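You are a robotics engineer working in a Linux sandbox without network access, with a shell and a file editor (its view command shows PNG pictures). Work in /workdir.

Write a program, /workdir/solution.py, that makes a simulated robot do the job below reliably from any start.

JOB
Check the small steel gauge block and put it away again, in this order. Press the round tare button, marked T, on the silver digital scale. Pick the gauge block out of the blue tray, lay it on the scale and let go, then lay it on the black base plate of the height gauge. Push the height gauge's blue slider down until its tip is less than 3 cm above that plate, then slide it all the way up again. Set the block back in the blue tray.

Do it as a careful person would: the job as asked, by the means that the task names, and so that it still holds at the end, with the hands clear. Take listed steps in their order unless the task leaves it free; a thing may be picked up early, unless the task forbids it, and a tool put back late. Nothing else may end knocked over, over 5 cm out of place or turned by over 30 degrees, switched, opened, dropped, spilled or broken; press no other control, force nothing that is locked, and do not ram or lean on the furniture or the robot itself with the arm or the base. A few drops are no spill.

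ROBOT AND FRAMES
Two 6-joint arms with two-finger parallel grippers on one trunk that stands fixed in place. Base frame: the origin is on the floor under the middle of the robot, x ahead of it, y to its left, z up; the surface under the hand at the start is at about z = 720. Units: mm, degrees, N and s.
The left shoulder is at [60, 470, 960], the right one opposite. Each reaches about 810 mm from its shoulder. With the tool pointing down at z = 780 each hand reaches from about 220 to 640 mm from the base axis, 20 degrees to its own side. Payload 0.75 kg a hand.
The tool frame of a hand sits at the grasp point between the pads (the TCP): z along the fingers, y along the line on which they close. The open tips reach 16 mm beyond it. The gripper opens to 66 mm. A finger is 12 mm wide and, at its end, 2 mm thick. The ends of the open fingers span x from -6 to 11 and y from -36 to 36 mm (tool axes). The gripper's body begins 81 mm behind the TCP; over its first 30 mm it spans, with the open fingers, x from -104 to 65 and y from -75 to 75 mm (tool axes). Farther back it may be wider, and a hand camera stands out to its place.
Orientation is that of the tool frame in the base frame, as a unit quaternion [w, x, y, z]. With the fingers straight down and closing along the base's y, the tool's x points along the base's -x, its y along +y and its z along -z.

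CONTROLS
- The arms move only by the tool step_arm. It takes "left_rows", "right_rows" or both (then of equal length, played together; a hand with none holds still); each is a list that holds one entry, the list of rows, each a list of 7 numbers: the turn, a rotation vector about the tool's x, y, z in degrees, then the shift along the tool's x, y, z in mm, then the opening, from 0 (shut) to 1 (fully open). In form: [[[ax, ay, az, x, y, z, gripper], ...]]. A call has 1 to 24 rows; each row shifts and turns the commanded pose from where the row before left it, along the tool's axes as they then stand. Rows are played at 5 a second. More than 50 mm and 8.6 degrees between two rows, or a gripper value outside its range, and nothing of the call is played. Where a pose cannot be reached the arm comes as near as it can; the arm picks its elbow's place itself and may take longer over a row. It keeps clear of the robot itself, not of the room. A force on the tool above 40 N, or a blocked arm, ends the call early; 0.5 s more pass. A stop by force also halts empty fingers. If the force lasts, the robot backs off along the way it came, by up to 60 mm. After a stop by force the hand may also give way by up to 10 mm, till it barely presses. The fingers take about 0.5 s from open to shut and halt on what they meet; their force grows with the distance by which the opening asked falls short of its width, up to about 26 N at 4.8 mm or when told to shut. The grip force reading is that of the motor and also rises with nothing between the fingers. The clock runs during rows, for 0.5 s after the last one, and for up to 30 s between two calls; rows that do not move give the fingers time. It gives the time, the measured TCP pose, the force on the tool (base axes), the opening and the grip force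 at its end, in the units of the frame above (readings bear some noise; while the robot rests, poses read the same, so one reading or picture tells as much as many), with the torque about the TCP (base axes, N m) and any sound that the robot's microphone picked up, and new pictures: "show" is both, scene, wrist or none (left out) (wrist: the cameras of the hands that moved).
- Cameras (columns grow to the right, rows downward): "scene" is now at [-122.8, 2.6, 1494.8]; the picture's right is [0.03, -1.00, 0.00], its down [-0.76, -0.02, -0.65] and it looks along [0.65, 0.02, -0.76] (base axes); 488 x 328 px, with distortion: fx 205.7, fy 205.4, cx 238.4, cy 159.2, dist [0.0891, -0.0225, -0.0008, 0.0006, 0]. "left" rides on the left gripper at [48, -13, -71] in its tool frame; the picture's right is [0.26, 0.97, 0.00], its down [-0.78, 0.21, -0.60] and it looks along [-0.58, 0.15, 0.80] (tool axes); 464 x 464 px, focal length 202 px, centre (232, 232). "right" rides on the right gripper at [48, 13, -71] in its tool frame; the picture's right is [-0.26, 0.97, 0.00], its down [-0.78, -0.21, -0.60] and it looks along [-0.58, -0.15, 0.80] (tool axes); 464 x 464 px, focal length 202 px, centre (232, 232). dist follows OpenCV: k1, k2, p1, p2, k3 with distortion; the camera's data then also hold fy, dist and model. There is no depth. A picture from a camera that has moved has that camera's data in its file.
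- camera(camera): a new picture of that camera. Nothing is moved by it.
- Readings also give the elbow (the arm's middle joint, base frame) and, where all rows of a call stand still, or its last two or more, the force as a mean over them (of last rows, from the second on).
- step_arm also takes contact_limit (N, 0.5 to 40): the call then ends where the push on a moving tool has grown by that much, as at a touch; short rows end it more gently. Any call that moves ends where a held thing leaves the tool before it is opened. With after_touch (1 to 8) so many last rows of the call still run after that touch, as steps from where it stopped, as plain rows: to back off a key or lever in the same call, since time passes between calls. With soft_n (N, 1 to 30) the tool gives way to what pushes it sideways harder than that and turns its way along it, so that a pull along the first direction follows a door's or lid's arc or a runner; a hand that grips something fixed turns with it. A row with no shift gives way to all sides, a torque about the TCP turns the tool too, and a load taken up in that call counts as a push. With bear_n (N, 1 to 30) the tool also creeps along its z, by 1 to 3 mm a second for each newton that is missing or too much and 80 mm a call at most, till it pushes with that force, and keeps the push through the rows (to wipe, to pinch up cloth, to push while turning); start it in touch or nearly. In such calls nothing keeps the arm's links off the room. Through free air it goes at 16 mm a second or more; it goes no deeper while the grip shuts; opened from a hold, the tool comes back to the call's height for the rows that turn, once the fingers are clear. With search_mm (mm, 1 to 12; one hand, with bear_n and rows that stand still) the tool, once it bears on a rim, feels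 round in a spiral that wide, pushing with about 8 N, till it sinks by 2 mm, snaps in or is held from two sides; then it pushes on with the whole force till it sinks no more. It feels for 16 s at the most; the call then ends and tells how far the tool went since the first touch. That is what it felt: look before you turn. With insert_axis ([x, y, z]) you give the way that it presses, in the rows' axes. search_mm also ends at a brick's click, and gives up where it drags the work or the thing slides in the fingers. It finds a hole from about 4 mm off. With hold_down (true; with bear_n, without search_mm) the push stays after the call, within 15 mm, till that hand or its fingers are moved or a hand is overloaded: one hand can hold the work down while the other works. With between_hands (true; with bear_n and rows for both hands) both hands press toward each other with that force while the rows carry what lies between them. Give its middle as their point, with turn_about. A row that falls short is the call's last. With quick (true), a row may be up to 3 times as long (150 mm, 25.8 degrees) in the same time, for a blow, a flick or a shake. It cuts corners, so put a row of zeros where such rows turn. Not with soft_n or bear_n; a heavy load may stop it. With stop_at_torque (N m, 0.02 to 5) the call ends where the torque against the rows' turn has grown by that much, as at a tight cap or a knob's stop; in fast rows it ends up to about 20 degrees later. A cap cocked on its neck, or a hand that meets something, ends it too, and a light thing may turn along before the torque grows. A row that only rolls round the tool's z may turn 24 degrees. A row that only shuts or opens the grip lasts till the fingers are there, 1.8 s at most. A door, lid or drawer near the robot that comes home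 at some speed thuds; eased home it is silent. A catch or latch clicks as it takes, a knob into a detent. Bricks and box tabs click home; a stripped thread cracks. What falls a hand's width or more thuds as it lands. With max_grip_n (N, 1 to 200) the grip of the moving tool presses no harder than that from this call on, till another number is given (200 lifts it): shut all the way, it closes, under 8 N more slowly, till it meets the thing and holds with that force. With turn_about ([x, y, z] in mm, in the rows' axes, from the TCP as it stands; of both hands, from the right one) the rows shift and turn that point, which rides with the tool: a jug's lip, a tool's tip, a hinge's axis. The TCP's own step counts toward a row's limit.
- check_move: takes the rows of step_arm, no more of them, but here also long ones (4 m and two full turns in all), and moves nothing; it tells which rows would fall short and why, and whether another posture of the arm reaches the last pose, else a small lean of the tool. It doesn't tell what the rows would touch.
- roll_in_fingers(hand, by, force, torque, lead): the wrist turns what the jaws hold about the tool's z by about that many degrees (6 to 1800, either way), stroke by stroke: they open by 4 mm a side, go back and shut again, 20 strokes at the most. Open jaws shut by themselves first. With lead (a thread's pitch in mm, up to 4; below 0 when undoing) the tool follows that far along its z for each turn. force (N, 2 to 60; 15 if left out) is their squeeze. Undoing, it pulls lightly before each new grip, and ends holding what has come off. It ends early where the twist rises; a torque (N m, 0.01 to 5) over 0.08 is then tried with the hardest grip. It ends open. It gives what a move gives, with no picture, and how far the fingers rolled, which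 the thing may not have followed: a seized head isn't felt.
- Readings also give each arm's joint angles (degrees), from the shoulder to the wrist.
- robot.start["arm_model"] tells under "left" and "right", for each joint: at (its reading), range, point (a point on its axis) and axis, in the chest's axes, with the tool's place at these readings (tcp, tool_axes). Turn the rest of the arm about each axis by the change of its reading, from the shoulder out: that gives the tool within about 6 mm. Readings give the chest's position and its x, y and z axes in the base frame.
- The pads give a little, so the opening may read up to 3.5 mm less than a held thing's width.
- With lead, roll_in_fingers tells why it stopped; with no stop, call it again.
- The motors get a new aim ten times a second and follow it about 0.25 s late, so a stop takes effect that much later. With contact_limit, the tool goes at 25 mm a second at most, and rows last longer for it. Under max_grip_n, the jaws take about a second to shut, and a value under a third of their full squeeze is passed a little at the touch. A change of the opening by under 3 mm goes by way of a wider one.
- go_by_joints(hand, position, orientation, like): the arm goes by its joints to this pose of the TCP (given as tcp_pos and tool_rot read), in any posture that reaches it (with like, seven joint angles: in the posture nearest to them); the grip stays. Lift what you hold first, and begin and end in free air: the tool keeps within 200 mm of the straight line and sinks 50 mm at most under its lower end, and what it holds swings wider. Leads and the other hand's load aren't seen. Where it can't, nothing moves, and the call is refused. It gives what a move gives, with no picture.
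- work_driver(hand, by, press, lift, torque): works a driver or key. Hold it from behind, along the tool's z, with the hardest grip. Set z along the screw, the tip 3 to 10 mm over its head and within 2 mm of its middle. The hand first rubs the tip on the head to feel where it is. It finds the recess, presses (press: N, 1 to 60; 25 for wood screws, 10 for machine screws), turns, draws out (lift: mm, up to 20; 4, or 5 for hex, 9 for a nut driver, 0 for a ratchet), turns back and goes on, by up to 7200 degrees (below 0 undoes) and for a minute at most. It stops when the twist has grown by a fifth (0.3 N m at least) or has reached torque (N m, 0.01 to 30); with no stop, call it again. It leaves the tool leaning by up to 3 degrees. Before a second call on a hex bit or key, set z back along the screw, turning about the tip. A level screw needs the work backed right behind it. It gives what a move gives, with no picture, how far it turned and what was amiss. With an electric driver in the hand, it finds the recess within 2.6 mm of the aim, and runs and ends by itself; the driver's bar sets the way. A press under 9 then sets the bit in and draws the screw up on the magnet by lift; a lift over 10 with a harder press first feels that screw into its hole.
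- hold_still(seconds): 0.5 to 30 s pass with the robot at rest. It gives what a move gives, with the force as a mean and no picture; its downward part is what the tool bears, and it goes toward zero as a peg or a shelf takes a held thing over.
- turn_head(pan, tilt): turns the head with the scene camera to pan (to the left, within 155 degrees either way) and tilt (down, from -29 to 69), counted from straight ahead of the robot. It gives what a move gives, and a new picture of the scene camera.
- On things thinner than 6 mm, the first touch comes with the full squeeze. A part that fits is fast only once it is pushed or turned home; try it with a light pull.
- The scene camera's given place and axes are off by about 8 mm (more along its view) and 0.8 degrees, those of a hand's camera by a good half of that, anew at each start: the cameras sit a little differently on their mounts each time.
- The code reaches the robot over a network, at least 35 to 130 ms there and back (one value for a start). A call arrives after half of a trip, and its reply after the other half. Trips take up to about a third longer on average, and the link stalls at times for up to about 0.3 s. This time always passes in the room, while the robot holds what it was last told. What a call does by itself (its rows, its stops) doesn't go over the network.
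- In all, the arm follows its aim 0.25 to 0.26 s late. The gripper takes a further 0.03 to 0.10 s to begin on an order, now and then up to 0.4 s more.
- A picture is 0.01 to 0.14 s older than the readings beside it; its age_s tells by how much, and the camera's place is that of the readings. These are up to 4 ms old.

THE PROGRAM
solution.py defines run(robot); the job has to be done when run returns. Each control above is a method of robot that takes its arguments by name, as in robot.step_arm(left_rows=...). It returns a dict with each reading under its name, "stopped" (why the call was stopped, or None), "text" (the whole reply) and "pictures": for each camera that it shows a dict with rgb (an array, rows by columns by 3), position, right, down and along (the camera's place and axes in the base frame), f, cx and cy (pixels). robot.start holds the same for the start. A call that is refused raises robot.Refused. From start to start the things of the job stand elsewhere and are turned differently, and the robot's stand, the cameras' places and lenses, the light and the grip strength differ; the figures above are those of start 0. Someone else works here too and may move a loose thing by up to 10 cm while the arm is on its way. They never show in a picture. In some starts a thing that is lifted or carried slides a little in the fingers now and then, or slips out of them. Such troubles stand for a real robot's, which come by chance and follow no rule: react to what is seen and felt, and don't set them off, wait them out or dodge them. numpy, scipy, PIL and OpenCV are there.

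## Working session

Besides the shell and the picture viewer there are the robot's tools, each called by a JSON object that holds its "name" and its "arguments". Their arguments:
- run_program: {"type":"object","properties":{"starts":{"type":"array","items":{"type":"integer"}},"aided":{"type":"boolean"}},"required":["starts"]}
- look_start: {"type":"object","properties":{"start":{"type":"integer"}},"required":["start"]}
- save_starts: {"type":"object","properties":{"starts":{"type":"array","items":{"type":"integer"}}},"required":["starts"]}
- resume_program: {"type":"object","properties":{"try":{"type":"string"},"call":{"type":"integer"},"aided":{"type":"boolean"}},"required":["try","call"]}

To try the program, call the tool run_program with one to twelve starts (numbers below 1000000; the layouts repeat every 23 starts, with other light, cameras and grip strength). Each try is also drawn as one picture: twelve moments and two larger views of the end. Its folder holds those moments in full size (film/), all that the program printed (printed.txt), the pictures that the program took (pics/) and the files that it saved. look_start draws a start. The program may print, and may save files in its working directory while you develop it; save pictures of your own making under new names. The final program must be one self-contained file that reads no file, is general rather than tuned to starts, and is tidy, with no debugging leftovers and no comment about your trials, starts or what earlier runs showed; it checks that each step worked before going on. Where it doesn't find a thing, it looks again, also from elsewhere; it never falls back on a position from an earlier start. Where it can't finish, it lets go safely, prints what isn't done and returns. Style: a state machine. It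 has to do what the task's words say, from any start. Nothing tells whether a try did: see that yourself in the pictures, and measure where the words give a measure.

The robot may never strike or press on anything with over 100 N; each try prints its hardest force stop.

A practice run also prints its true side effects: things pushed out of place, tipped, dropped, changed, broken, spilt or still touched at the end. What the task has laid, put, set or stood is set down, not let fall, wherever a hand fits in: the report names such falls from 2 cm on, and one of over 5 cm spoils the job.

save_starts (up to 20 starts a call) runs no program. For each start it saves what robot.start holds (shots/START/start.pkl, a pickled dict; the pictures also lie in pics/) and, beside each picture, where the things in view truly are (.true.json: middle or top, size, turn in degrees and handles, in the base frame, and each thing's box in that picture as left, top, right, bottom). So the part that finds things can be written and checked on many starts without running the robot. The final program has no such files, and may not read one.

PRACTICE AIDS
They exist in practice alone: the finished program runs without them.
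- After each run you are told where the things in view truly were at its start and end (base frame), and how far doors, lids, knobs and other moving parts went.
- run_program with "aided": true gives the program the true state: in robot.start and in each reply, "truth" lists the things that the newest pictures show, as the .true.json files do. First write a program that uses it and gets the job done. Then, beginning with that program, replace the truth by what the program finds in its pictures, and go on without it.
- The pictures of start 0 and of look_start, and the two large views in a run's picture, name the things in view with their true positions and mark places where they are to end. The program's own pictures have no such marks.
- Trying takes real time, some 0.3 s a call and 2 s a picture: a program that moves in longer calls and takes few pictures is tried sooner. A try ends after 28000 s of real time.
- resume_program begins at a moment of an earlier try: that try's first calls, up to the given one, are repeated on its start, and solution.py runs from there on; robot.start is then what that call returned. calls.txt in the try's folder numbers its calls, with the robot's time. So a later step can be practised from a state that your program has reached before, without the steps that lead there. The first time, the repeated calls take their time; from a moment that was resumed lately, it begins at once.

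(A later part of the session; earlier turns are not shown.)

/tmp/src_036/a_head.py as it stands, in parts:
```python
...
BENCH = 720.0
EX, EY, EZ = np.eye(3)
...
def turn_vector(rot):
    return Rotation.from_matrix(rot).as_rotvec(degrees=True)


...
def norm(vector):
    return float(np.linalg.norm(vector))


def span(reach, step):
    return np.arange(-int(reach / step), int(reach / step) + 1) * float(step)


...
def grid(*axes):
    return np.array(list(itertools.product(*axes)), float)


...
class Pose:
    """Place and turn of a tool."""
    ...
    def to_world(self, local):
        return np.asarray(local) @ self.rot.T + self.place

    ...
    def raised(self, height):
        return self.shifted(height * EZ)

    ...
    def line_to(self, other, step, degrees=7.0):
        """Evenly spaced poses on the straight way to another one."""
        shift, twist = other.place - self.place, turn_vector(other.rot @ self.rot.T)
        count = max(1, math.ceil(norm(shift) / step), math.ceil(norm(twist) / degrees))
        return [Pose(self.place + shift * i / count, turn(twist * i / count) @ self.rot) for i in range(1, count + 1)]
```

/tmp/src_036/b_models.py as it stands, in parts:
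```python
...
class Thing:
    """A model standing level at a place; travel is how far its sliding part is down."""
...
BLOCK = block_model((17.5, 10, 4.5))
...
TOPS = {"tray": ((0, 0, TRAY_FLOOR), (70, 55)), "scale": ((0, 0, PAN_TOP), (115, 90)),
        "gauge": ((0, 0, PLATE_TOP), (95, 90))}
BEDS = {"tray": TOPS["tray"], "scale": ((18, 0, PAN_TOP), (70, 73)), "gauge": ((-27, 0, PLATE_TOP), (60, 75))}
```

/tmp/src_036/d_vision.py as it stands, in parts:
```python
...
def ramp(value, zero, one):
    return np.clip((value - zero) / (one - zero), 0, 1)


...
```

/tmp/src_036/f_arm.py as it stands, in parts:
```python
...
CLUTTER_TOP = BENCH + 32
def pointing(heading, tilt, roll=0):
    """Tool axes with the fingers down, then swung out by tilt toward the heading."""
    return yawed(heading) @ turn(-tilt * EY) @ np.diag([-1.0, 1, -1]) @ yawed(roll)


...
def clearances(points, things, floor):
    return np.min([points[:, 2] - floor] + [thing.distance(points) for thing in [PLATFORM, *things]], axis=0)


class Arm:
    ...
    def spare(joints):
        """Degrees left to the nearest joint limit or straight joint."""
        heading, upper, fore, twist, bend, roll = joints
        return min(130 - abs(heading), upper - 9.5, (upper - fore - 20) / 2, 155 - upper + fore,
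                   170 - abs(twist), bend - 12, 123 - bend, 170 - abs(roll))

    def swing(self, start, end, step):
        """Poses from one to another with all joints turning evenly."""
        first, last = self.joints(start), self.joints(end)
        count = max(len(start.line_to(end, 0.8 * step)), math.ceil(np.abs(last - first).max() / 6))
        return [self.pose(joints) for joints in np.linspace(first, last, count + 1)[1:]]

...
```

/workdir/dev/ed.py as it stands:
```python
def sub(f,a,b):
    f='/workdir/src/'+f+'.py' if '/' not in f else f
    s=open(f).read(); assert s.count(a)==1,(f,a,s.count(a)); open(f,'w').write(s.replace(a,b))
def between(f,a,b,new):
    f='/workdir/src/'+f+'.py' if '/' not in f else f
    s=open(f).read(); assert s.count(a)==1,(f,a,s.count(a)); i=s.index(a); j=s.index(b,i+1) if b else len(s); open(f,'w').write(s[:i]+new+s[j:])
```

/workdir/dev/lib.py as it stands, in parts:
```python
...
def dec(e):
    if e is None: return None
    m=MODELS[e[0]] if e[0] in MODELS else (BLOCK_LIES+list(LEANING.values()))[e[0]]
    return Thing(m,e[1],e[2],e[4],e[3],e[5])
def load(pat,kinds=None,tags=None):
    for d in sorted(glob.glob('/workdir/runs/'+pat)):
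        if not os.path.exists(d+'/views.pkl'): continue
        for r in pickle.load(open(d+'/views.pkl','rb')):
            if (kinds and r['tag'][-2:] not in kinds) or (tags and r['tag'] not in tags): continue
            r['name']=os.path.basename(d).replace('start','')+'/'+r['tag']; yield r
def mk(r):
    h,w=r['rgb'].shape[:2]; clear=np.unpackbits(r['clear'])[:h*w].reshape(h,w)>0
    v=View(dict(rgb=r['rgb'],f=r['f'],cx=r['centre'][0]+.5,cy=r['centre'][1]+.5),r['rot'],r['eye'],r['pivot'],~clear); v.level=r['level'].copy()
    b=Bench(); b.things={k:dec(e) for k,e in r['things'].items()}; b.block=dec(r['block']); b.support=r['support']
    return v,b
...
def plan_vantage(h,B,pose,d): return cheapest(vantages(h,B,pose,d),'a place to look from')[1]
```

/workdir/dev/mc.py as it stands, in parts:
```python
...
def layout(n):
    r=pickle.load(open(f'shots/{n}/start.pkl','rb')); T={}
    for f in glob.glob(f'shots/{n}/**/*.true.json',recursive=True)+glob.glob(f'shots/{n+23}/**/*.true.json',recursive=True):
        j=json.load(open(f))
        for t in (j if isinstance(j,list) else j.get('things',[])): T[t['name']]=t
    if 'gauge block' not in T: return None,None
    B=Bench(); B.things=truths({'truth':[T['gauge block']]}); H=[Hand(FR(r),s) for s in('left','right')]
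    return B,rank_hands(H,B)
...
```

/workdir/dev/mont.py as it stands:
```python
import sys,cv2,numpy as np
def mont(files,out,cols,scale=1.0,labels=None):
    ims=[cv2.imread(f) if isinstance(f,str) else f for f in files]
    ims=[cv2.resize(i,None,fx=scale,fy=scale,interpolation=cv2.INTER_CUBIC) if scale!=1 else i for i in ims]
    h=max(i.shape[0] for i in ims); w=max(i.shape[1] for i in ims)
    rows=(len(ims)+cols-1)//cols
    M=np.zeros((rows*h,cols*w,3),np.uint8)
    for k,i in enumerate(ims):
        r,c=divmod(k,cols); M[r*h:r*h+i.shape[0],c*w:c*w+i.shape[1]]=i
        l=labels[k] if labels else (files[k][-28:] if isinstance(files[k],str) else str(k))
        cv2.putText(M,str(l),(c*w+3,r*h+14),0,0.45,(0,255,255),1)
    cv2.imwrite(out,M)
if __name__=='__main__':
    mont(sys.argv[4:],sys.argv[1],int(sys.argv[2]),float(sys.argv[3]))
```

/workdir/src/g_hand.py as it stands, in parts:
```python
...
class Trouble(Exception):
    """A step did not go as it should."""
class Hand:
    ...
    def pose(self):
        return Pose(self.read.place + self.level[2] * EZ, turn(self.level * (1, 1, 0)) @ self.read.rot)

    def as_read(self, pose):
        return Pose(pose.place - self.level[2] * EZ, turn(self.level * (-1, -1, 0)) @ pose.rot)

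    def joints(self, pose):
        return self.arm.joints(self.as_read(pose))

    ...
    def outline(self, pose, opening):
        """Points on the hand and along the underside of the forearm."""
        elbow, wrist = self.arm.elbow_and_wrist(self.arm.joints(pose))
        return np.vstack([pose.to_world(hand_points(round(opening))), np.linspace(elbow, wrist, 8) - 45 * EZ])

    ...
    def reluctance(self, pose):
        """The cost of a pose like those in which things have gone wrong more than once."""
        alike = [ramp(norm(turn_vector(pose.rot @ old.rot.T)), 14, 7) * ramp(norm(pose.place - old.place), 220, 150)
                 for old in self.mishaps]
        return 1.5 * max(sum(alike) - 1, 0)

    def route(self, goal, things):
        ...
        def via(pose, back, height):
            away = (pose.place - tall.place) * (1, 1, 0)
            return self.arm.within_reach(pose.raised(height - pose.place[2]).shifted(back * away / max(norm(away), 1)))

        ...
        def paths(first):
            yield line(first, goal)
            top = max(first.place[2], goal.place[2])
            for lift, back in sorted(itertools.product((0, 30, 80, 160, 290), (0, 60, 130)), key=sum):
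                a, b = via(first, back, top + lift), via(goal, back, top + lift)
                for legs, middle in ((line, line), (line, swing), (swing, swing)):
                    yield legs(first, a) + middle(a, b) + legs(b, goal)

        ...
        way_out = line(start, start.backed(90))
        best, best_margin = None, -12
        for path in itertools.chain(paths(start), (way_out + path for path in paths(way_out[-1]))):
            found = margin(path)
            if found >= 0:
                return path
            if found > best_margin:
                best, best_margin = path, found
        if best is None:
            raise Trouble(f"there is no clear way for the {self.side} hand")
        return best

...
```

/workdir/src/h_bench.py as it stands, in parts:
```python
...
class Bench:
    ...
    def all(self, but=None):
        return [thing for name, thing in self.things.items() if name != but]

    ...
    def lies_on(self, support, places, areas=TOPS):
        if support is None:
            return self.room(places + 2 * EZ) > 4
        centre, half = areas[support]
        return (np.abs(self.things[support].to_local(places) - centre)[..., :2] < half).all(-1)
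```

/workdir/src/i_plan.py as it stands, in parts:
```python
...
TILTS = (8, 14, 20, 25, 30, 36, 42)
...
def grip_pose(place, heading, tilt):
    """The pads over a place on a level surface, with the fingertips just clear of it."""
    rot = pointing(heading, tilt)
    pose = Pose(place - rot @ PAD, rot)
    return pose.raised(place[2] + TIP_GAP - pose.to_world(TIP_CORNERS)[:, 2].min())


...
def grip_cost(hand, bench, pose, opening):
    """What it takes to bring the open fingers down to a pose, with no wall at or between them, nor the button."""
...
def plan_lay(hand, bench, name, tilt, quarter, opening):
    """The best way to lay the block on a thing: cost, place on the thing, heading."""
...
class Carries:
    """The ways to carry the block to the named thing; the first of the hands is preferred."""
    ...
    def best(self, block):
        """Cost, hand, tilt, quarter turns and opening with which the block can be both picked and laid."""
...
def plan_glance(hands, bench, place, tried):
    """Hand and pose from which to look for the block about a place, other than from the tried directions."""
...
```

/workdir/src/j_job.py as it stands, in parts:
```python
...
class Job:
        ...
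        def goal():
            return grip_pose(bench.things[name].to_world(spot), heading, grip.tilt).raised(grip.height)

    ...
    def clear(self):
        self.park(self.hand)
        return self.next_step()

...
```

```bash
cd /workdir; awk '/== slide_down/{c++} c>=3' runs/037_start108/trace.txt | awk '/== pick/{exit} 1' | cut -c1-170 | head -170
```

```text
== slide_down 4 call 190
  plan_fork right Fork(bearing=50, tilt=70, roll=-90) 0.9s
   #191 r 331.0 2 [484.9, -107.5, 962.3] miss [0.0, -0.7, 4.7] F [9.5, 13.4, -5.8] w 66.1 0.1 j 24.7
   #192 r 331.8 0 [484.8, -107.5, 962.3] miss  F [8.2, 13.1, -5.9] w 66.1 0.0 j 24.6
  54sv OK gauge 0.52 0.58 [604.4, -10.9, 720.0] -41.84 0.98 lv [3.8, 5.0, -3.5]  0.8s
   #193 r 333.4 0 [484.5, -107.5, 967.0] miss  F [8.5, 13.4, -5.6] w 66.1 0.1 j 24.6
  55sl OK gauge 0.53 0.58 [605.0, -10.5, 720.0] -41.91 0.46 lv [3.9, 4.9, -3.6]  0.8s
   #194 r 335.8 4 [547.6, -94.2, 950.1] miss [-3.9, 0.9, 15.0] F [-10.9, -11.6, 3.8] w 49.9 0.0 j 33.2
   #195 r 336.7 1 [551.5, -93.6, 934.0] miss [-0.0, 1.5, -1.1] F [-10.7, -12.2, 3.6] w 49.9 0.0 j 35.5
   #196 r 337.5 0 [551.6, -93.6, 934.2] miss  F [-10.4, -12.6, 3.6] w 49.9 0.0 j 35.5
  56sl OK gauge 0.48 0.49 [604.5, -11.3, 720.0] -41.88 0.76 lv [4.3, 4.3, -5.6]  0.7s
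   #197 r 339.2 1 [575.5, -93.9, 928.1] miss [2.1, -1.2, 1.5] F [-13.1, -11.7, 3.2] w 49.9 0.0 j 38.4
   #198 r 339.9 0 [575.6, -93.8, 928.1] miss  F [-12.1, -11.8, 4.4] w 49.9 0.0 j 38.5
  57sl OK gauge 0.43 0.46 [603.8, -13.3, 720.0] -42.29 0.97 lv [4.4, 4.4, -5.7]  0.7s
   #199 r 342.0 3 [593.7, -91.8, 918.2] miss [-0.8, -0.3, 0.0] F [-13.9, -13.1, 3.3] w 49.9 0.0 j 41.8
   #200 r 343.2 2 [604.0, -87.8, 913.5] miss [-1.6, 2.2, -0.6] F [-18.2, -12.8, 5.9] w 49.4 0.2 j 44.0
   #201 r 344.1 1 [604.2, -88.2, 912.5] miss [-1.4, 1.8, -1.6] F [-21.4, -16.1, 4.2] w 49.4 0.1 j 44.1
!! forced
== recover 4 call 201
   #202 r 345.7 0 [604.7, -88.7, 909.3] miss  F [-17.6, -11.4, 3.8] w 65.5 0.1 j 44.4
   #203 r 346.9 2 [603.5, -91.7, 905.9] miss [4.4, -0.8, -10.6] F [11.8, 11.1, -6.0] w 65.7 0.1 j 44.4
   #204 r 348.2 3 [592.1, -94.5, 912.9] miss [0.4, -2.6, -6.3] F [15.6, 14.8, -7.5] w 65.7 0.0 j 41.9
   #205 r 349.4 2 [584.2, -91.7, 922.3] miss [0.9, 1.3, 0.0] F [14.5, 13.5, -7.5] w 65.7 0.2 j 40.4
   #206 r 350.5 2 [571.2, -95.4, 925.3] miss [-0.9, -0.9, -1.1] F [14.7, 13.9, -6.3] w 65.7 0.1 j 38.2
   #207 r 351.9 3 [551.4, -98.2, 936.8] miss [1.6, -0.7, 2.2] F [13.2, 12.7, -6.9] w 65.7 0.0 j 34.4
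== slide_down 4 call 207
  plan_fork right Fork(bearing=60, tilt=70, roll=-90) 0.9s
   #208 r 354.0 2 [486.3, -129.0, 960.3] miss [-2.5, -0.3, 1.8] F [9.5, 11.7, -6.6] w 65.7 0.0 j 19.3
   #209 r 354.7 0 [486.1, -129.0, 960.3] miss  F [9.2, 11.6, -6.1] w 65.7 0.0 j 19.3
  58sv OK gauge 0.49 0.59 [600.6, -8.2, 720.0] -40.47 -0.66 lv [2.6, 5.8, 1.0]  0.8s
   #210 r 356.3 0 [485.8, -129.1, 967.0] miss  F [9.0, 10.3, -6.5] w 65.7 0.0 j 19.2
  59sl OK gauge 0.48 0.59 [600.1, -8.2, 720.0] -40.33 -0.68 lv [2.5, 5.8, 1.3]  0.6s
   #211 r 358.5 4 [548.6, -104.8, 952.8] miss [-2.5, 0.5, 16.5] F [-12.2, -10.2, 3.0] w 50.1 0.0 j 29.4
   #212 r 359.5 1 [550.5, -103.2, 935.2] miss [-0.6, 2.1, -1.1] F [-11.5, -9.2, 4.2] w 50.1 0.0 j 31.5
   #213 r 360.2 0 [550.7, -103.2, 935.4] miss  F [-10.8, -9.0, 4.1] w 50.1 0.0 j 31.5
  60sl OK gauge 0.46 0.56 [601.9, -8.8, 720.0] -40.34 -1.04 lv [2.6, 5.8, -0.1]  0.5s
   #214 r 361.8 1 [573.9, -99.9, 929.7] miss [-0.2, -1.5, 1.3] F [-12.3, -10.1, 3.2] w 50.1 0.1 j 35.0
   #215 r 362.5 0 [574.1, -99.9, 929.7] miss  F [-12.7, -10.1, 4.0] w 50.1 0.0 j 35.1
  61sl OK gauge 0.53 0.35 [601.1, -11.0, 720.0] -40.07 -2.3 lv [2.4, 6.0, 0.3]  0.6s
   #216 r 364.5 3 [593.4, -92.3, 922.1] miss [-1.5, 0.7, 0.7] F [-14.2, -11.8, 4.6] w 50.1 0.0 j 38.8
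   #217 r 365.6 2 [606.5, -89.4, 916.4] miss [1.0, -0.3, -0.9] F [-13.6, -10.5, 4.1] w 50.1 0.1 j 41.3
   #218 r 367.2 0 [607.1, -89.0, 915.8] miss  F [-13.5, -9.6, 5.1] w 29.9 0.0 j 41.3
   #219 r 368.6 3 [607.7, -88.4, 904.5] miss [2.2, 0.7, 6.8] F [-3.6, -3.5, 6.0] w 30.2 0.1 j 43.0
   #220 r 370.1 4 [606.3, -90.5, 876.9] miss [0.8, -1.4, -1.1] F [-4.4, -4.0, 7.2] w 30.2 0.4 j 46.0
   #221 r 371.5 3 [604.6, -89.4, 857.4] miss [-0.9, -0.3, -1.0] F [-8.3, -6.2, 6.7] w 30.1 0.6 j 48.3
   #222 r 372.8 3 [604.1, -89.1, 837.4] miss [-1.4, 0.0, -1.3] F [-10.7, -9.9, 8.9] w 30.2 0.2 j 51.0
   #223 r 373.8 1 [604.6, -88.1, 837.0] miss [-0.9, 1.0, -1.7] F [-11.3, -8.5, 7.5] w 30.1 0.1 j 51.2
   #224 r 375.3 0 [604.5, -87.5, 836.9] miss  F [-9.5, -7.2, 6.6] w 66.0 0.2 j 51.3
   #225 r 376.1 0 [604.6, -87.4, 836.9] miss  F [-9.7, -6.1, 6.7] w 66.0 0.1 j 51.3
  62sl OK gauge 0.46 0.28 [602.6, -7.7, 720.0] -38.91 77.12 lv [3.1, 4.6, -4.8]  0.5s
== slide_up 5 call 225
   #226 r 378.2 0 [605.4, -88.7, 831.3] miss  F [-10.2, -10.1, 7.5] w 30.0 0.1 j 51.4
   #227 r 379.3 2 [606.4, -88.0, 824.4] miss [-2.2, -2.2, -16.9] F [-4.3, -1.6, -3.8] w 29.8 0.6 j 51.4
   #228 r 380.7 3 [608.3, -88.9, 829.2] miss [-0.3, -3.1, -12.1] F [-2.0, -2.8, -8.1] w 29.6 0.1 j 51.0
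   #229 r 381.9 2 [608.6, -87.2, 832.5] miss [-0.0, -1.4, -8.8] F [11.4, 10.7, -15.8] w 30.7 2.9 j 50.7
   #230 r 383.4 4 [607.4, -83.1, 856.4] miss [-0.9, 2.8, 0.8] F [11.3, 11.4, -13.9] w 30.7 2.9 j 50.6
   #231 r 384.8 3 [604.8, -82.1, 868.4] miss [-3.4, 3.8, -2.1] F [17.7, 15.3, -17.2] w 30.5 3.5 j 50.6
   #232 r 386.1 3 [605.1, -82.7, 884.2] miss [-3.0, 3.3, -1.1] F [6.0, 10.8, -14.6] w 30.8 2.6 j 50.5
   #233 r 387.5 3 [607.3, -85.1, 900.0] miss [-0.8, 0.9, -0.2] F [1.5, 7.4, -13.2] w 30.8 2.4 j 50.5
   #234 r 388.9 3 [606.6, -85.6, 913.7] miss [-1.5, 0.4, -1.5] F [-1.0, 4.8, -11.7] w 30.9 2.9 j 50.4
   #235 r 390.0 2 [608.5, -86.8, 917.2] miss [0.3, -0.9, -2.8] F [-6.4, 0.3, -10.9] w 30.9 2.6 j 50.4
   #236 r 391.0 1 [608.2, -86.4, 919.5] miss [0.0, -0.5, -3.4] F [-2.8, 2.7, -12.6] w 31.7 5.9 j 50.4
   #237 r 392.0 1 [608.2, -86.4, 919.9] miss [0.0, 0.0, 6.4] F [-14.2, -8.6, -5.6] w 32.6 7.8 j 50.4
   #238 r 392.9 1 [608.0, -86.4, 919.8] miss [-0.2, 0.0, 5.9] F [-16.0, -10.3, -2.5] w 32.5 7.4 j 50.7
   #239 r 393.9 1 [608.9, -86.4, 919.0] miss [0.9, 0.0, 5.2] F [-21.4, -13.7, 0.6] w 31.4 5.5 j 51.3
   #240 r 395.4 0 [611.9, -88.3, 928.6] miss  F [-14.4, -8.7, 0.1] w 65.7 0.3 j 51.3
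   #241 r 396.8 3 [608.1, -92.3, 919.1] miss [6.4, -3.9, 9.0] F [10.0, 7.4, -6.1] w 65.4 0.0 j 51.2
   #242 r 398.1 3 [595.0, -93.1, 902.6] miss [0.7, -1.8, -6.5] F [11.3, 9.1, -7.8] w 65.4 0.1 j 51.0
   #243 r 399.3 2 [586.0, -93.7, 903.8] miss [0.1, 0.8, -4.2] F [14.1, 11.4, -10.8] w 65.4 0.1 j 49.8
   #244 r 400.5 2 [573.7, -98.6, 908.5] miss [-1.1, 0.2, 2.0] F [10.9, 8.7, -9.5] w 65.4 0.1 j 48.3
   #245 r 401.8 3 [554.0, -107.6, 904.3] miss [1.4, -0.2, 0.7] F [11.7, 9.3, -11.2] w 65.4 0.1 j 46.6
   #246 r 402.6 0 [553.9, -107.7, 904.4] miss  F [10.2, 9.4, -12.0] w 65.4 0.0 j 46.6
  63sl OK gauge 0.45 0.34 [595.5, 2.1, 720.0] -38.95 3.28 lv [2.2, 4.3, -5.1]  0.7s
!! the slider is still 3 mm down
== recover 5 call 246
== slide_up 5 call 246
  plan_fork right Fork(bearing=50, tilt=70, roll=-90) 1.0s
   #247 r 406.1 5 [478.3, -103.0, 953.0] miss [-3.7, -5.2, -3.3] F [-0.7, -2.4, -8.7] w 65.4 0.0 j 24.3
   #248 r 406.9 0 [478.3, -102.8, 953.4] miss  F [-0.8, -1.8, -9.8] w 65.4 0.2 j 24.3
  64sv OK gauge 0.52 0.59 [604.7, -8.9, 720.0] -40.51 1.45 lv [3.0, 5.8, -0.4]  0.6s
   #249 r 408.3 0 [478.6, -102.3, 959.0] miss  F [0.6, 0.5, -8.5] w 65.4 0.0 j 24.2
  65sl OK gauge 0.51 0.59 [605.1, -8.4, 720.0] -40.58 1.34 lv [3.1, 5.8, -0.4]  0.7s
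   #250 r 410.6 4 [552.0, -90.8, 951.9] miss [-1.7, 3.4, 17.6] F [-12.0, -11.6, 3.2] w 50.7 0.2 j 34.1
   #251 r 411.6 1 [555.3, -93.6, 934.8] miss [1.6, 0.6, 0.5] F [-9.5, -9.2, 4.3] w 50.7 0.0 j 35.9
   #252 r 412.3 0 [555.5, -93.4, 934.9] miss  F [-8.0, -9.2, 4.0] w 50.7 0.0 j 35.9
  66sl OK gauge 0.49 0.5 [606.3, -11.2, 720.0] -40.54 0.86 lv [3.4, 5.2, -2.6]  0.6s
   #253 r 414.1 1 [575.4, -92.5, 926.4] miss [-1.7, 0.8, -0.2] F [-12.3, -12.2, 3.6] w 50.7 0.1 j 38.9
   #254 r 414.9 0 [575.6, -92.4, 926.4] miss  F [-12.6, -11.8, 3.4] w 50.7 0.1 j 38.9
  67sl OK gauge 0.46 0.44 [607.3, -11.5, 720.0] -40.72 1.82 lv [4.2, 4.5, -4.6]  0.7s
   #255 r 417.3 4 [600.1, -91.3, 918.3] miss [-0.0, -1.4, 1.0] F [-13.5, -12.2, 4.0] w 50.7 0.0 j 42.1
   #256 r 418.5 2 [609.5, -88.3, 912.4] miss [-1.8, -0.2, -0.8] F [-24.5, -18.3, 4.2] w 50.0 0.0 j 44.4
!! forced
== recover 5 call 256
   #257 r 420.1 0 [609.5, -88.1, 908.3] miss  F [-13.2, -6.0, 3.8] w 65.6 0.1 j 44.8
   #258 r 421.2 2 [608.7, -89.4, 907.0] miss [3.9, -0.3, -8.6] F [11.6, 7.7, -3.9] w 65.8 0.1 j 44.7
   #259 r 422.6 3 [596.9, -90.1, 909.9] miss [-0.5, 0.3, -8.5] F [15.2, 13.0, -8.7] w 65.8 0.0 j 42.8
   #260 r 423.8 2 [589.2, -92.9, 921.4] miss [0.2, -1.2, -0.1] F [15.1, 13.2, -8.1] w 65.8 0.0 j 40.3
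   #261 r 424.9 2 [578.5, -92.6, 925.8] miss [0.6, 0.9, 0.2] F [15.4, 12.6, -6.3] w 65.8 0.0 j 39.0
   #262 r 426.5 4 [554.9, -97.7, 936.0] miss [-0.7, -0.5, 2.2] F [11.3, 13.3, -7.4] w 65.8 0.2 j 34.7
== slide_up 5 call 262
  plan_fork right Fork(bearing=60, tilt=70, roll=-90) 1.0s
   #263 r 428.7 2 [493.2, -130.1, 960.4] miss [-2.3, -0.1, 2.7] F [8.8, 12.0, -6.3] w 65.8 0.1 j 19.2
   #264 r 429.4 0 [493.0, -130.2, 960.2] miss  F [8.9, 11.7, -6.6] w 65.8 0.0 j 19.2
  68sv OK gauge 0.49 0.6 [603.6, -7.1, 720.0] -38.95 2.09 lv [2.5, 5.7, 1.2]  0.7s
   #265 r 430.9 0 [492.9, -130.5, 966.0] miss  F [7.2, 11.4, -5.2] w 65.8 0.0 j 19.1
  69sl OK gauge 0.49 0.59 [603.3, -7.3, 720.0] -39.05 1.86 lv [2.5, 5.8, 1.5]  0.6s
   #266 r 433.2 4 [555.0, -106.4, 948.8] miss [-1.5, -0.9, 15.0] F [-13.2, -8.7, 3.3] w 50.0 0.0 j 30.1
   #267 r 434.1 1 [556.4, -104.7, 934.2] miss [-0.1, 0.8, 0.4] F [-10.0, -8.4, 4.7] w 50.0 0.0 j 31.9
   #268 r 434.9 0 [556.6, -104.7, 934.1] miss  F [-9.0, -9.3, 5.3] w 50.0 0.0 j 32.0
  70sl OK gauge 0.47 0.55 [605.5, -7.9, 720.0] -39.5 1.67 lv [2.6, 5.6, -0.6]  0.5s
   #269 r 436.5 1 [578.6, -98.4, 925.5] miss [-0.4, -0.5, -0.2] F [-14.1, -11.0, 3.4] w 50.0 0.0 j 35.8
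   #270 r 437.2 0 [578.8, -98.4, 925.6] miss  F [-13.1, -8.7, 3.9] w 50.0 0.0 j 35.8
  71sl OK gauge 0.52 0.41 [604.7, -11.0, 720.0] -39.09 1.31 lv [2.4, 5.8, -0.6]  0.5s
   #271 r 439.1 3 [602.2, -92.6, 917.6] miss [2.3, 0.5, -0.2] F [-13.4, -10.2, 4.1] w 50.0 0.1 j 39.9
   #272 r 440.3 2 [609.7, -88.8, 913.8] miss [-0.7, 0.2, 0.1] F [-14.7, -9.9, 3.6] w 50.0 0.1 j 41.6
!! forced
== recover 5 call 272
   #273 r 441.9 0 [610.2, -88.5, 911.7] miss  F [-11.7, -7.6, 4.7] w 65.7 0.0 j 41.9
   #274 r 442.8 1 [607.6, -91.8, 907.4] miss [3.3, -0.4, -8.7] F [11.8, 8.6, -2.6] w 66.0 0.0 j 41.8
   #275 r 444.0 2 [596.8, -94.7, 908.0] miss [-0.5, -0.6, -10.9] F [14.7, 12.1, -8.9] w 66.0 0.0 j 40.0
   #276 r 445.1 2 [589.3, -98.2, 921.6] miss [-0.1, -1.1, -0.3] F [14.9, 11.0, -7.0] w 66.0 0.1 j 37.5
   #277 r 446.3 2 [580.0, -100.3, 928.3] miss [1.2, 0.8, 2.2] F [14.2, 10.6, -7.3] w 66.0 0.0 j 35.4
   #278 r 447.9 4 [557.9, -109.0, 934.0] miss [0.1, 0.2, -0.3] F [14.1, 10.4, -7.0] w 66.0 0.1 j 31.5
== slide_up 5 call 278
  plan_fork right Fork(bearing=60, tilt=78, roll=-90) 1.1s
   #279 r 450.2 2 [491.7, -135.8, 942.9] miss [0.4, -1.3, 3.3] F [9.9, 10.3, -7.4] w 66.0 0.0 j 24.9
   #280 r 450.9 0 [491.4, -135.9, 942.8] miss  F [10.2, 9.6, -8.0] w 66.0 0.1 j 24.8
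  72sv OK gauge 0.46 0.58 [598.8, 0.4, 720.0] -37.63 1.03 lv [1.6, 5.5, 0.7]  2.7s
   #281 r 454.4 0 [490.7, -136.0, 944.6] miss  F [8.0, 8.1, -7.2] w 66.0 0.0 j 24.7
  73sl OK gauge 0.45 0.58 [599.0, 0.5, 720.0] -37.41 1.91 lv [1.7, 5.3, 0.1]  0.8s
   #282 r 456.6 3 [546.9, -98.6, 940.3] miss [-5.6, 1.4, 15.8] F [-12.4, -10.1, 3.9] w 49.8 0.1 j 33.5
   #283 r 457.5 1 [552.6, -100.9, 924.0] miss [0.1, -0.9, -0.5] F [-11.5, -10.0, 4.5] w 49.8 0.1 j 35.3
   #284 r 458.3 0 [552.7, -100.9, 924.1] miss  F [-11.3, -8.9, 4.4] w 49.8 0.2 j 35.3
  74sl OK gauge 0.45 0.53 [602.8, -2.9, 720.0] -38.33 -0.04 lv [2.2, 5.2, -2.1]  0.6s
   #285 r 459.9 1 [576.8, -94.2, 921.6] miss [0.2, -0.2, 0.2] F [-12.9, -9.6, 4.6] w 49.8 0.0 j 38.5
   #286 r 460.7 0 [577.2, -93.9, 921.6] miss  F [-12.1, -10.5, 4.0] w 49.8 0.0 j 38.5
  75sl OK gauge 0.52 0.44 [602.5, -6.6, 720.0] -38.46 3.45 lv [2.8, 4.6, -6.5]  0.5s
   #287 r 462.6 3 [598.0, -87.1, 912.5] miss [0.1, 2.0, -0.4] F [-14.0, -10.5, 3.8] w 49.8 0.1 j 41.8
   #288 r 463.7 2 [608.9, -83.2, 910.9] miss [0.1, 1.6, 0.5] F [-14.3, -12.0, 4.4] w 49.8 0.1 j 43.6
!! forced
== recover 5 call 288
   #289 r 465.3 0 [609.9, -83.6, 909.6] miss  F [-8.0, -5.0, 2.6] w 66.0 0.1 j 43.8
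   #290 r 466.4 2 [604.7, -87.8, 898.8] miss [2.2, -0.5, -13.0] F [11.8, 9.8, -4.4] w 66.0 0.1 j 43.7
   #291 r 467.8 3 [595.9, -92.6, 905.8] miss [0.7, -2.4, -7.7] F [15.2, 11.0, -8.8] w 66.0 0.0 j 41.5
   #292 r 469.0 2 [586.8, -94.0, 914.1] miss [-0.2, -0.6, -1.3] F [14.6, 12.1, -7.8] w 66.0 0.0 j 39.6
   #293 r 470.1 2 [574.9, -95.8, 919.3] miss [-1.2, 1.9, 1.4] F [14.0, 11.4, -8.2] w 66.0 0.1 j 37.8
   #294 r 471.5 3 [555.4, -105.9, 925.1] miss [1.1, 0.4, 2.2] F [13.3, 10.9, -8.3] w 66.0 0.1 j 34.0
== slide_up 5 call 294
  plan_fork right Fork(bearing=50, tilt=70, roll=90) 1.1s
   #296 r 479.1 26 [491.8, -117.4, 958.3] miss [0.1, -0.7, 2.2] F [10.6, 10.5, -4.8] w 66.0 0.1 j 23.0
   #297 r 479.9 0 [491.7, -117.5, 958.4] miss  F [9.0, 9.2, -5.0] w 66.0 0.1 j 23.0
  76sv OK gauge 0.48 0.61 [611.0, -7.0, 720.0] -39.29 2.8 lv [4.1, 4.1, -5.9]  0.7s
   #298 r 481.4 0 [491.5, -117.6, 959.0] miss  F [9.5, 8.1, -5.3] w 66.0 0.0 j 22.9
  77sl OK gauge 0.49 0.61 [611.5, -6.9, 720.0] -39.34 2.78 lv [4.1, 4.0, -6.0]  0.8s
   #299 r 483.7 4 [558.0, -101.0, 947.7] miss [-5.6, 2.0, 14.9] F [-12.5, -12.1, 2.6] w 50.1 0.1 j 32.5
   #300 r 484.7 1 [565.6, -103.8, 932.8] miss [2.0, -0.8, -0.0] F [-12.7, -9.7, 2.9] w 50.1 0.0 j 34.6
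   #301 r 485.5 0 [565.7, -103.8, 932.9] miss  F [-11.9, -10.3, 3.3] w 50.1 0.1 j 34.6
  78sl OK gauge 0.5 0.57 [611.2, -10.6, 720.0] -40.15 3.83 lv [4.7, 3.6, -6.3]  0.5s
   #302 r 487.0 1 [583.7, -101.5, 923.5] miss [-0.5, 0.7, -0.0] F [-13.1, -11.1, 2.5] w 50.1 0.1 j 37.9
   #303 r 487.8 0 [583.9, -101.4, 923.5] miss  F [-12.5, -10.8, 3.4] w 50.1 0.0 j 37.9
  79sl OK gauge 0.51 0.57 [610.9, -11.6, 720.0] -40.21 3.48 lv [4.8, 3.6, -5.6]  0.7s
   #304 r 489.8 3 [604.5, -99.5, 915.5] miss [-1.5, -0.2, -0.2] F [-14.4, -12.4, 4.3] w 50.1 0.0 j 41.7
   #305 r 491.0 2 [617.5, -98.5, 911.0] miss [0.4, -1.1, -0.6] F [-19.8, -14.5, 6.1] w 49.7 0.0 j 43.8
   #306 r 492.6 0 [618.4, -98.4, 911.8] miss  F [-12.9, -11.1, 3.7] w 29.7 0.0 j 43.8
   #307 r 493.7 2 [619.3, -96.9, 914.9] miss [2.4, 0.5, -3.7] F [1.8, 0.9, 2.1] w 30.2 2.0 j 44.4
   #308 r 494.9 2 [616.1, -96.0, 919.5] miss [-0.7, 1.4, -3.4] F [3.8, 4.4, 1.1] w 30.7 2.6 j 44.5
   #309 r 496.1 2 [614.7, -96.3, 922.3] miss [-2.0, 1.2, -3.4] F [4.2, 5.1, -1.0] w 31.0 3.7 j 44.6
   #310 r 497.0 1 [614.7, -96.0, 922.2] miss [-2.0, 1.5, -3.4] F [-4.0, -0.1, -0.8] w 31.1 3.7 j 44.7
   #311 r 498.0 1 [615.0, -95.9, 922.1] miss [0.3, 0.1, 5.9] F [-7.9, -3.6, 2.5] w 30.3 2.5 j 44.9
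   #312 r 499.5 0 [617.9, -99.9, 924.6] miss  F [-9.0, -8.1, 2.7] w 66.1 0.1 j 44.9
```

```bash
cd /workdir; sed -n 1,60p dev/mcroute2.py; cat dev/data.py | head -40
```

```text
from lib import *
from mc import layout
rng=np.random.default_rng(int(sys.argv[1])); bad=n=0; T0=time.time()
while time.time()-T0<500:
    s=int(rng.integers(23)); B,H=layout(s)
    if B is None: continue
    a,b=[('gauge','tray'),('gauge','tray'),('scale','gauge'),('tray','scale'),('gauge','scale'),('gauge','gauge')][rng.integers(6)]
    T=B.things[a]; c,half=TOPS[a]
    loc=np.add(c,np.r_[rng.uniform(-1,1,2)*np.subtract(half,17),0]); p=T.to_world(loc); blk=Thing(BLOCK,*p[:2],rng.uniform(0,180),p[2])
    ring=blk.to_world(grid(span(1,0.25),span(1,0.5),[0])*BLOCK.half+8*EZ)
    if clearances(ring,B.all(),0).min()<0.3: continue
    B.block,B.support=blk,a; cost,h,tilt,q,op=Carries(H,B,b).best(blk)
    if h is None: continue
    n+=1; g=grip_pose(blk.place,blk.yaw+90*q,tilt); stage='v1'
    try:
        h.read=Pose((330,h.arm.shoulder[1],1120),pointing(0,0)); v=plan_vantage(h,B,g,130); stage='r1'; h.route(v,B.all())
        h.read=v; stage='in'; m=min(clearances(h.outline(x,op),[B.things['gauge']],0).min() for x in v.line_to(g.raised(48),10))
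        if m<3: print(s,a,loc.round(),'tight way in',round(m,1),flush=True)
        h.read=g.raised(max(BENCH+85-g.place[2],35)); h.laden=True; h.opening=0; h.width=19
        _,spot,hd=plan_lay(h,B,b,tilt,q,op); stage='v2'; v=plan_vantage(h,B,grip_pose(B.things[b].to_world(spot),hd,tilt),130); stage='r2'; t0=time.time(); h.route(v,B.all())
    except Trouble as e: bad+=1; print(s,a,b,loc.round(),round(cost,1),h.side,tilt,stage,e,flush=True)
print(bad,n)
import pickle,glob,re,numpy as np
def runs(pat='runs/004_*'):
    for d in sorted(glob.glob(pat),key=lambda s:int(s.split('start')[-1].split('_')[0])):
        yield int(d.split('start')[-1].split('_')[0]),pickle.load(open(d+'/log.pkl','rb'))
def views(tag,pat='runs/004_*'):
    for n,L in runs(pat):
        for t,side,p,R,r in L:
            if t==tag: yield n,side,r
def bgr(p,flip=True):
    a=p['rgb'][:,:,::-1]
    return np.ascontiguousarray(a[::-1,::-1] if flip else a)
```

```bash
cd /workdir; sed -n 1,30p dev/mc.py; cat > dev/r106.py <<'E'
from lib import *
from mc import layout
r=next(load('037_start106',tags=['36sb'])); v,B=mk(r); B.block=dec(r['result']); B.support='scale'
_,H=layout(14); h=[x for x in H if x.side=='right'][0]
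h.read=Pose((330,-470,1120),pointing(0,0))
print(Carries(H,B,'gauge').best(B.block))
g=grip_pose(B.block.place,B.block.yaw+180,36); v=plan_vantage(h,B,g,130)
print('start',h.joints(h.read).round(),'goal',h.joints(v).round(),'grasp',h.joints(g).round(),v.place.round(),h.arm.spare(h.joints(v)))
print(clearances(h.outline(v,66),B.all(),CLUTTER_TOP).min())
for name,path in (('line',h.read.line_to(v,42)),('swing',h.arm.swing(h.read,v,42))):
    print(name)
    for p in path: print(p.place.round(),h.joints(p).round(),round(h.arm.spare(h.joints(p))),round(clearances(h.outline(p,66),B.all(),CLUTTER_TOP).min()))
E
python dev/r106.py
```

```text
from lib import *
import json
class FR:
    def __init__(s,r): s.start=r
def layout(n):
    r=pickle.load(open(f'shots/{n}/start.pkl','rb')); T={}
    for f in glob.glob(f'shots/{n}/**/*.true.json',recursive=True)+glob.glob(f'shots/{n+23}/**/*.true.json',recursive=True):
        j=json.load(open(f))
        for t in (j if isinstance(j,list) else j.get('things',[])): T[t['name']]=t
    if 'gauge block' not in T: return None,None
    B=Bench(); B.things=truths({'truth':[T['gauge block']]}); H=[Hand(FR(r),s) for s in('left','right')]
    return B,rank_hands(H,B)
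if __name__=='__main__':
  rng=np.random.default_rng(int(sys.argv[1]))
  for n in range(int(sys.argv[1])%2,23,2):
    B,H=layout(n)
    if B is None: print(n,'none'); continue
    for k in range(int(sys.argv[2])):
        a,b=[('tray','scale'),('scale','gauge'),('gauge','tray')][k%3]
        while 1:
            pa,pb=(B.things[x].to_world(BEDS[x][0]) for x in(a,b)); p=pa+(pb-pa)*rng.uniform(0,1)+np.r_[rng.normal(0,35,2),0]
            yaw=rng.uniform(0,180); sup=[s for s in [*TOPS,None] if B.lies_on(s,np.r_[p[:2],BENCH+(TOPS[s][0][2] if s else 0)])]
            if not sup: continue
            s=sup[0]; blk=Thing(BLOCK,*p[:2],yaw,BENCH+(TOPS[s][0][2] if s else 0))
            ring=blk.to_world(grid(span(1,0.25),span(1,0.5),[0])*BLOCK.half+8*EZ)
            if clearances(ring,B.all(),0).min()>0.3: break
        B.block,B.support=blk,s; t0=time.time(); c=Carries(H,B,b).best(blk); t1=time.time()
        o=f'{n} {a}>{b} on {s} {B.things["tray"].to_local(blk.place)[:2].round()} y{yaw:.0f} '
        if c[0]<math.inf: o+=f'direct {c[0]:.1f} {c[1].side} {c[2:4]} {t1-t0:.1f}s'
        else:
(np.float64(9.197074880681564), <lib.Hand object at 0x7f43ea8aa990>, 30, 2, np.float64(44.0))
start [  0.  95.  11.   0. 101.   0.] goal [  46.   28.  -14.   14.  109. -157.] grasp [  49.   31.  -40.   15.   83. -161.] [ 344. -114.  866.] 10.96656263606489
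94.78976631920159
line
[ 331. -455. 1109.] [ 5. 95.  8. -2. 98. 11.] 25 295
[ 331. -439. 1098.] [10. 95.  6. -4. 96. 22.] 27 285
[ 332. -424. 1087.] [14. 94.  4. -6. 95. 33.] 28 275
[ 332. -408. 1076.] [19. 92.  1. -8. 94. 44.] 29 265
[ 333. -393. 1065.] [22. 90. -1. -9. 94. 55.] 29 255
[ 334. -377. 1054.] [ 26.  88.  -3. -11.  94.  65.] 29 245
[ 334. -362. 1043.] [ 29.  85.  -6. -11.  94.  75.] 29 235
[ 335. -346. 1032.] [ 32.  82.  -8. -11.  94.  85.] 29 225
[ 336. -331. 1020.] [ 34.  79. -10. -11.  95.  94.] 28 216
[ 336. -315. 1009.] [ 36.  75. -11. -11.  96. 102.] 27 207
[ 337. -300.  998.] [ 38.  71. -13. -10.  97. 111.] 26 198
[ 337. -285.  987.] [ 39.  68. -14.  -9.  98. 119.] 25 189
[ 338. -269.  976.] [ 40.  64. -15.  -8.  99. 127.] 24 181
[ 339. -254.  965.] [ 41.  60. -16.  -6. 100. 135.] 23 174
[ 339. -238.  954.] [ 42.  56. -16.  -5. 102. 142.] 21 168
[ 340. -223.  943.] [ 43.  53. -17.  -3. 103. 150.] 20 162
[ 341. -207.  932.] [ 43.  49. -17.  -1. 104. 157.] 13 155
[ 341. -192.  921.] [ 44.  45. -17.   1. 105. 165.] 5 145
[ 342. -176.  910.] [ 44.  42. -17.   4. 106. 172.] -2 134
[ 342. -161.  899.] [ 45.  38. -16.   6. 107. 180.] -10 124
[ 343. -145.  888.] [  45.   35.  -16.    9.  108. -173.] -3 114
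[ 344. -130.  877.] [  45.   31.  -15.   11.  109. -165.] 5 105
[ 344. -114.  866.] [  46.   28.  -14.   14.  109. -157.] 11 95
swing
[ 340. -460. 1116.] [  2.  92.  10.   1. 101.  -6.] 22 305
[ 349. -449. 1112.] [  3.  90.   9.   1. 101. -12.] 22 304
[ 357. -438. 1107.] [  5.  87.   8.   2. 102. -17.] 21 303
[ 366. -427. 1101.] [  7.  85.   7.   2. 102. -23.] 21 301
[ 373. -415. 1096.] [  8.  82.   6.   3. 102. -29.] 21 300
[ 380. -402. 1089.] [ 10.  80.   5.   3. 102. -35.] 21 298
[ 387. -389. 1083.] [ 12.  77.   4.   4. 103. -41.] 20 296
[ 393. -376. 1075.] [ 14.  75.   3.   4. 103. -47.] 20 293
[ 398. -362. 1068.] [ 15.  72.   2.   5. 103. -52.] 20 290
[ 402. -348. 1060.] [ 17.  70.   1.   5. 104. -58.] 19 284
[ 405. -334. 1051.] [ 19.  67.   0.   6. 104. -64.] 19 273
[ 408. -319. 1042.] [ 20.  65.  -1.   6. 104. -70.] 19 263
[ 410. -305. 1033.] [ 22.  62.  -1.   7. 105. -76.] 18 253
[ 411. -290. 1023.] [ 24.  60.  -2.   7. 105. -81.] 18 234
[ 411. -275. 1013.] [ 25.  57.  -3.   8. 105. -87.] 18 218
[ 410. -260. 1002.] [ 27.  55.  -4.   8. 106. -93.] 17 204
[ 409. -246.  991.] [ 29.  52.  -5.   9. 106. -99.] 17 189
[ 406. -231.  980.] [  30.   50.   -6.    9.  106. -105.] 17 168
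[ 403. -217.  968.] [  32.   47.   -7.   10.  107. -111.] 16 152
[ 398. -202.  956.] [  34.   45.   -8.   10.  107. -116.] 16 141
[ 393. -188.  944.] [  36.   42.   -9.   11.  107. -122.] 16 138
[ 387. -175.  932.] [  37.   40.  -10.   11.  107. -128.] 15 137
[ 380. -162.  919.] [  39.   38.  -11.   12.  108. -134.] 14 130
[ 372. -149.  906.] [  41.   35.  -12.   12.  108. -140.] 13 130
[ 364. -137.  893.] [  42.   33.  -13.   13.  108. -146.] 13 118
[ 354. -125.  879.] [  44.   30.  -13.   13.  109. -151.] 12 106
[ 344. -114.  866.] [  46.   28.  -14.   14.  109. -157.] 11 95
```

```bash
cd /workdir; cat > dev/mcroute3.py <<'E'
from lib import *
from mc import layout
rng=np.random.default_rng(int(sys.argv[1])); bad=collections.Counter(); n=0; T0=time.time(); slow=[]
def route(h,goal,B,stage,info):
    t0=time.time()
    try: p=h.route(goal,B.all())
    except Trouble: bad[stage]+=1; print(stage,*info,h.joints(h.pose).round(),h.joints(goal).round(),flush=True)
    slow.append(time.time()-t0); h.mishaps.clear()
    h.read=h.as_read(goal)
while time.time()-T0<float(sys.argv[2]):
    s=int(rng.integers(23)); B,H=layout(s)
    if B is None: continue
    a,b=[('gauge','tray'),('scale','gauge'),('tray','scale')][rng.integers(3)]
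    p=B.things[a].to_world(BEDS[a][0])+np.r_[rng.uniform(-130,130,2),0]
    sup=[x for x in [*TOPS,None] if B.lies_on(x,np.r_[p[:2],BENCH+(TOPS[x][0][2] if x else 0)])]
    if not sup or p[0]<200: continue
    x=sup[0]; blk=Thing(BLOCK,*p[:2],rng.uniform(0,180),BENCH+(TOPS[x][0][2] if x else 0))
    ring=blk.to_world(grid(span(1,0.25),span(1,0.5),[0])*BLOCK.half+8*EZ)
    if clearances(ring,B.all(),0).min()<0.3: continue
    B.block,B.support=blk,x
    for h in H:
        h.level=np.r_[rng.normal(0,2.5,2),rng.normal(0,5)]
        cost,hh,tilt,q,op=Carries([h],B,b).best(blk)
        if hh is None: continue
        n+=1; g=grip_pose(blk.place,blk.yaw+90*q,tilt); park=Pose((330,h.arm.shoulder[1],1120),pointing(0,0)); info=(s,a,b,x,h.side,tilt,round(cost,1))
        v=plan_vantage(h,B,g,130)
        h.read=h.as_read(park); route(h,v,B,'park>grasp',info); route(h,park,B,'grasp>park',info)
        hh,gl=plan_glance([h],B,blk.place,[])
        if hh:
            try:
                w=plan_vantage(h,B,gl,130); route(h,w,B,'park>glance',info); route(h,v,B,'glance>grasp',info)
            except Trouble: bad['novantage']+=1
        h.read=h.as_read(g.raised(max(BENCH+85-g.place[2],35))); h.laden=True; h.opening=0; h.width=19
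        _,spot,hd=plan_lay(h,B,b,tilt,q,op); route(h,plan_vantage(h,B,grip_pose(B.things[b].to_world(spot),hd,tilt),130),B,'grasp>lay',info)
        h.laden=False; h.opening=66; h.width=66; route(h,park,B,'lay>park',info)
print(bad,n,np.percentile(slow,[50,95,99,100]).round(2))
E
(OMP_NUM_THREADS=1 python dev/mcroute3.py 1 280 > /tmp/a1.txt &  OMP_NUM_THREADS=1 python dev/mcroute3.py 2 280 > /tmp/a2.txt; wait); tail -n 25 /tmp/a1.txt /tmp/a2.txt
```

```text
==> /tmp/a1.txt <==
lay>park 12 gauge tray gauge left 25 3.5 [-20.  42. -22.  -8.  90. 162.] [ -0.  95.  11.   0. 100.  -0.]
Counter({'lay>park': 1}) 19 [0.02 0.05 0.49 2.09]

==> /tmp/a2.txt <==
Counter() 21 [0.02 0.04 0.24 0.35]
```

```bash
cd /workdir; cat > dev/mcroute3.py <<'E'
from lib import *
import lib, mc
mc.rank_hands=lambda H,B:H
L={s:mc.layout(s) for s in range(23)}
rng=np.random.default_rng(int(sys.argv[1])); bad=collections.Counter(); n=0; T0=time.time(); slow=[]; tight=0
def route(h,goal,B,stage,info):
    global tight
    t0=time.time()
    try: p=h.route(goal,B.all())
    except Trouble:
        bad[stage]+=1
        if len(sys.argv)>3: print(stage,*info,h.joints(h.pose).round(),h.joints(goal).round(),flush=True)
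    slow.append(time.time()-t0); h.mishaps.clear()
    h.read=h.as_read(goal)
def work(h,B):
    for _ in range(300):
        a=list(BEDS)[rng.integers(3)]
        p=B.things[a].to_world(BEDS[a][0])+np.r_[rng.uniform(-110,110,2),0]
        sup=[x for x in [*TOPS,None] if B.lies_on(x,np.r_[p[:2],BENCH+(TOPS[x][0][2] if x else 0)])]
        if not sup: continue
        p[2]=BENCH+(TOPS[sup[0]][0][2] if sup[0] else 0)
        g=grip_pose(p,rng.uniform(-180,180),TILTS[rng.integers(7)])
        if h.arm.spare(h.joints(g))>1 and grip_cost(h,B,g,44)<8: return g
while n<int(sys.argv[2]):
    s=int(rng.integers(23)); B,H=L[s]
    if B is None: continue
    h=H[rng.integers(2)]; h.level=np.r_[rng.normal(0,2.5,2),rng.normal(0,5)]
    g,g2=work(h,B),work(h,B)
    if g is None or g2 is None: continue
    n+=1; park=Pose((330,h.arm.shoulder[1],1120),pointing(0,0)); info=(s,h.side)
    v,v2=plan_vantage(h,B,g,130),plan_vantage(h,B,g2,130)
    h.read=h.as_read(park); route(h,v,B,'park>v',info); route(h,v2,B,'v>v',info); route(h,park,B,'v>park',info)
    h.read=h.as_read(g.raised(max(BENCH+85-g.place[2],35))); route(h,v2,B,'g>v',info)
    h.read=h.as_read(g.raised(max(BENCH+100-g.place[2],35))); route(h,park,B,'g>park',info)
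print(bad,n,np.percentile(slow,[50,95,99,100]).round(2),round(time.time()-T0))
E
(OMP_NUM_THREADS=1 timeout 500 python dev/mcroute3.py 1 150 v > /tmp/a1.txt &  OMP_NUM_THREADS=1 timeout 500 python dev/mcroute3.py 2 150 v > /tmp/a2.txt; wait); tail -n 22 /tmp/a1.txt /tmp/a2.txt
```

```text
==> /tmp/a1.txt <==
v>park 15 left [-48.  25. -13.  -5.  97. 160.] [-2. 95.  9.  2. 99. -1.]
v>park 13 left [-33.  21. -10.  -8. 102. 154.] [-2. 96. 10.  2. 97. -1.]
Counter({'v>park': 2}) 150 [0.03 0.12 0.73 6.07] 68

==> /tmp/a2.txt <==
v>park 14 right [  31.   25.  -14.    8.   99. -157.] [  1.  92.  10.  -2. 104.   1.]
park>v 13 left [  1.  91.  12.  -1. 107.   0.] [-29.  20. -13. -12. 116. 166.]
g>park 13 left [-29.  19. -15. -12. 114. 166.] [  1.  91.  12.  -1. 107.   0.]
Counter({'v>park': 1, 'park>v': 1, 'g>park': 1}) 150 [0.03 0.1  0.48 3.08] 61
```

```bash
cd /workdir; python - <<'E'
import sys; sys.path.insert(0,'dev')
from ed import *
sub('g_hand','''            top = max(first.place[2], goal.place[2])
            for lift, back in sorted(itertools.product((0, 30, 80, 160, 290), (0, 60, 130)), key=sum):
                a, b = via(first, back, top + lift), via(goal, back, top + lift)
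                for legs, middle in ((line, line), (line, swing), (swing, swing)):
''','''            detours = sorted(itertools.product((0, 30, 80, 160, 290), (0, 60, 130)), key=sum)
            for floor, (lift, back) in itertools.product((max(first.place[2], goal.place[2]), BENCH), detours):
                a, b = (via(end, back, max(end.place[2], floor) + lift) for end in (first, goal))
                for legs, middle in ((line, line), (line, swing), (swing, swing)):
''')
sub('g_hand','''        if best is None:
            raise Trouble(f"there is no clear way''','''        if best is None:
            self.mishaps.append(goal)
            raise Trouble(f"there is no clear way''')
sub('g_hand','''        """The cost of a pose like those in which things have gone wrong more than once."""
        alike = [ramp(norm(turn_vector(pose.rot @ old.rot.T)), 14, 7) * ramp(norm(pose.place - old.place), 220, 150)
                 for old in self.mishaps]
        return 1.5 * max(sum(alike) - 1, 0)
''','''        """The cost of a pose like those in which things have gone wrong more than once."""
        count = sum(ramp(norm(turn_vector(pose.rot @ old.rot.T)), 14, 7) * ramp(norm(pose.place - old.place), 220, 150)
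                    for old in self.mishaps)
        return 1.5 * max(count - 1, 0) if count < 5 else math.inf
''')
E
awk 'length>120' src/*.py
(OMP_NUM_THREADS=1 timeout 560 python dev/mcroute3.py 1 700 v > /tmp/a1.txt &  OMP_NUM_THREADS=1 timeout 560 python dev/mcroute3.py 2 700 v > /tmp/a2.txt; wait); tail -n 22 /tmp/a1.txt /tmp/a2.txt
```

```text
==> /tmp/a1.txt <==
Counter() 700 [0.03 0.11 0.47 8.02] 262

==> /tmp/a2.txt <==
Counter() 700 [0.03 0.1  0.53 2.7 ] 253
```

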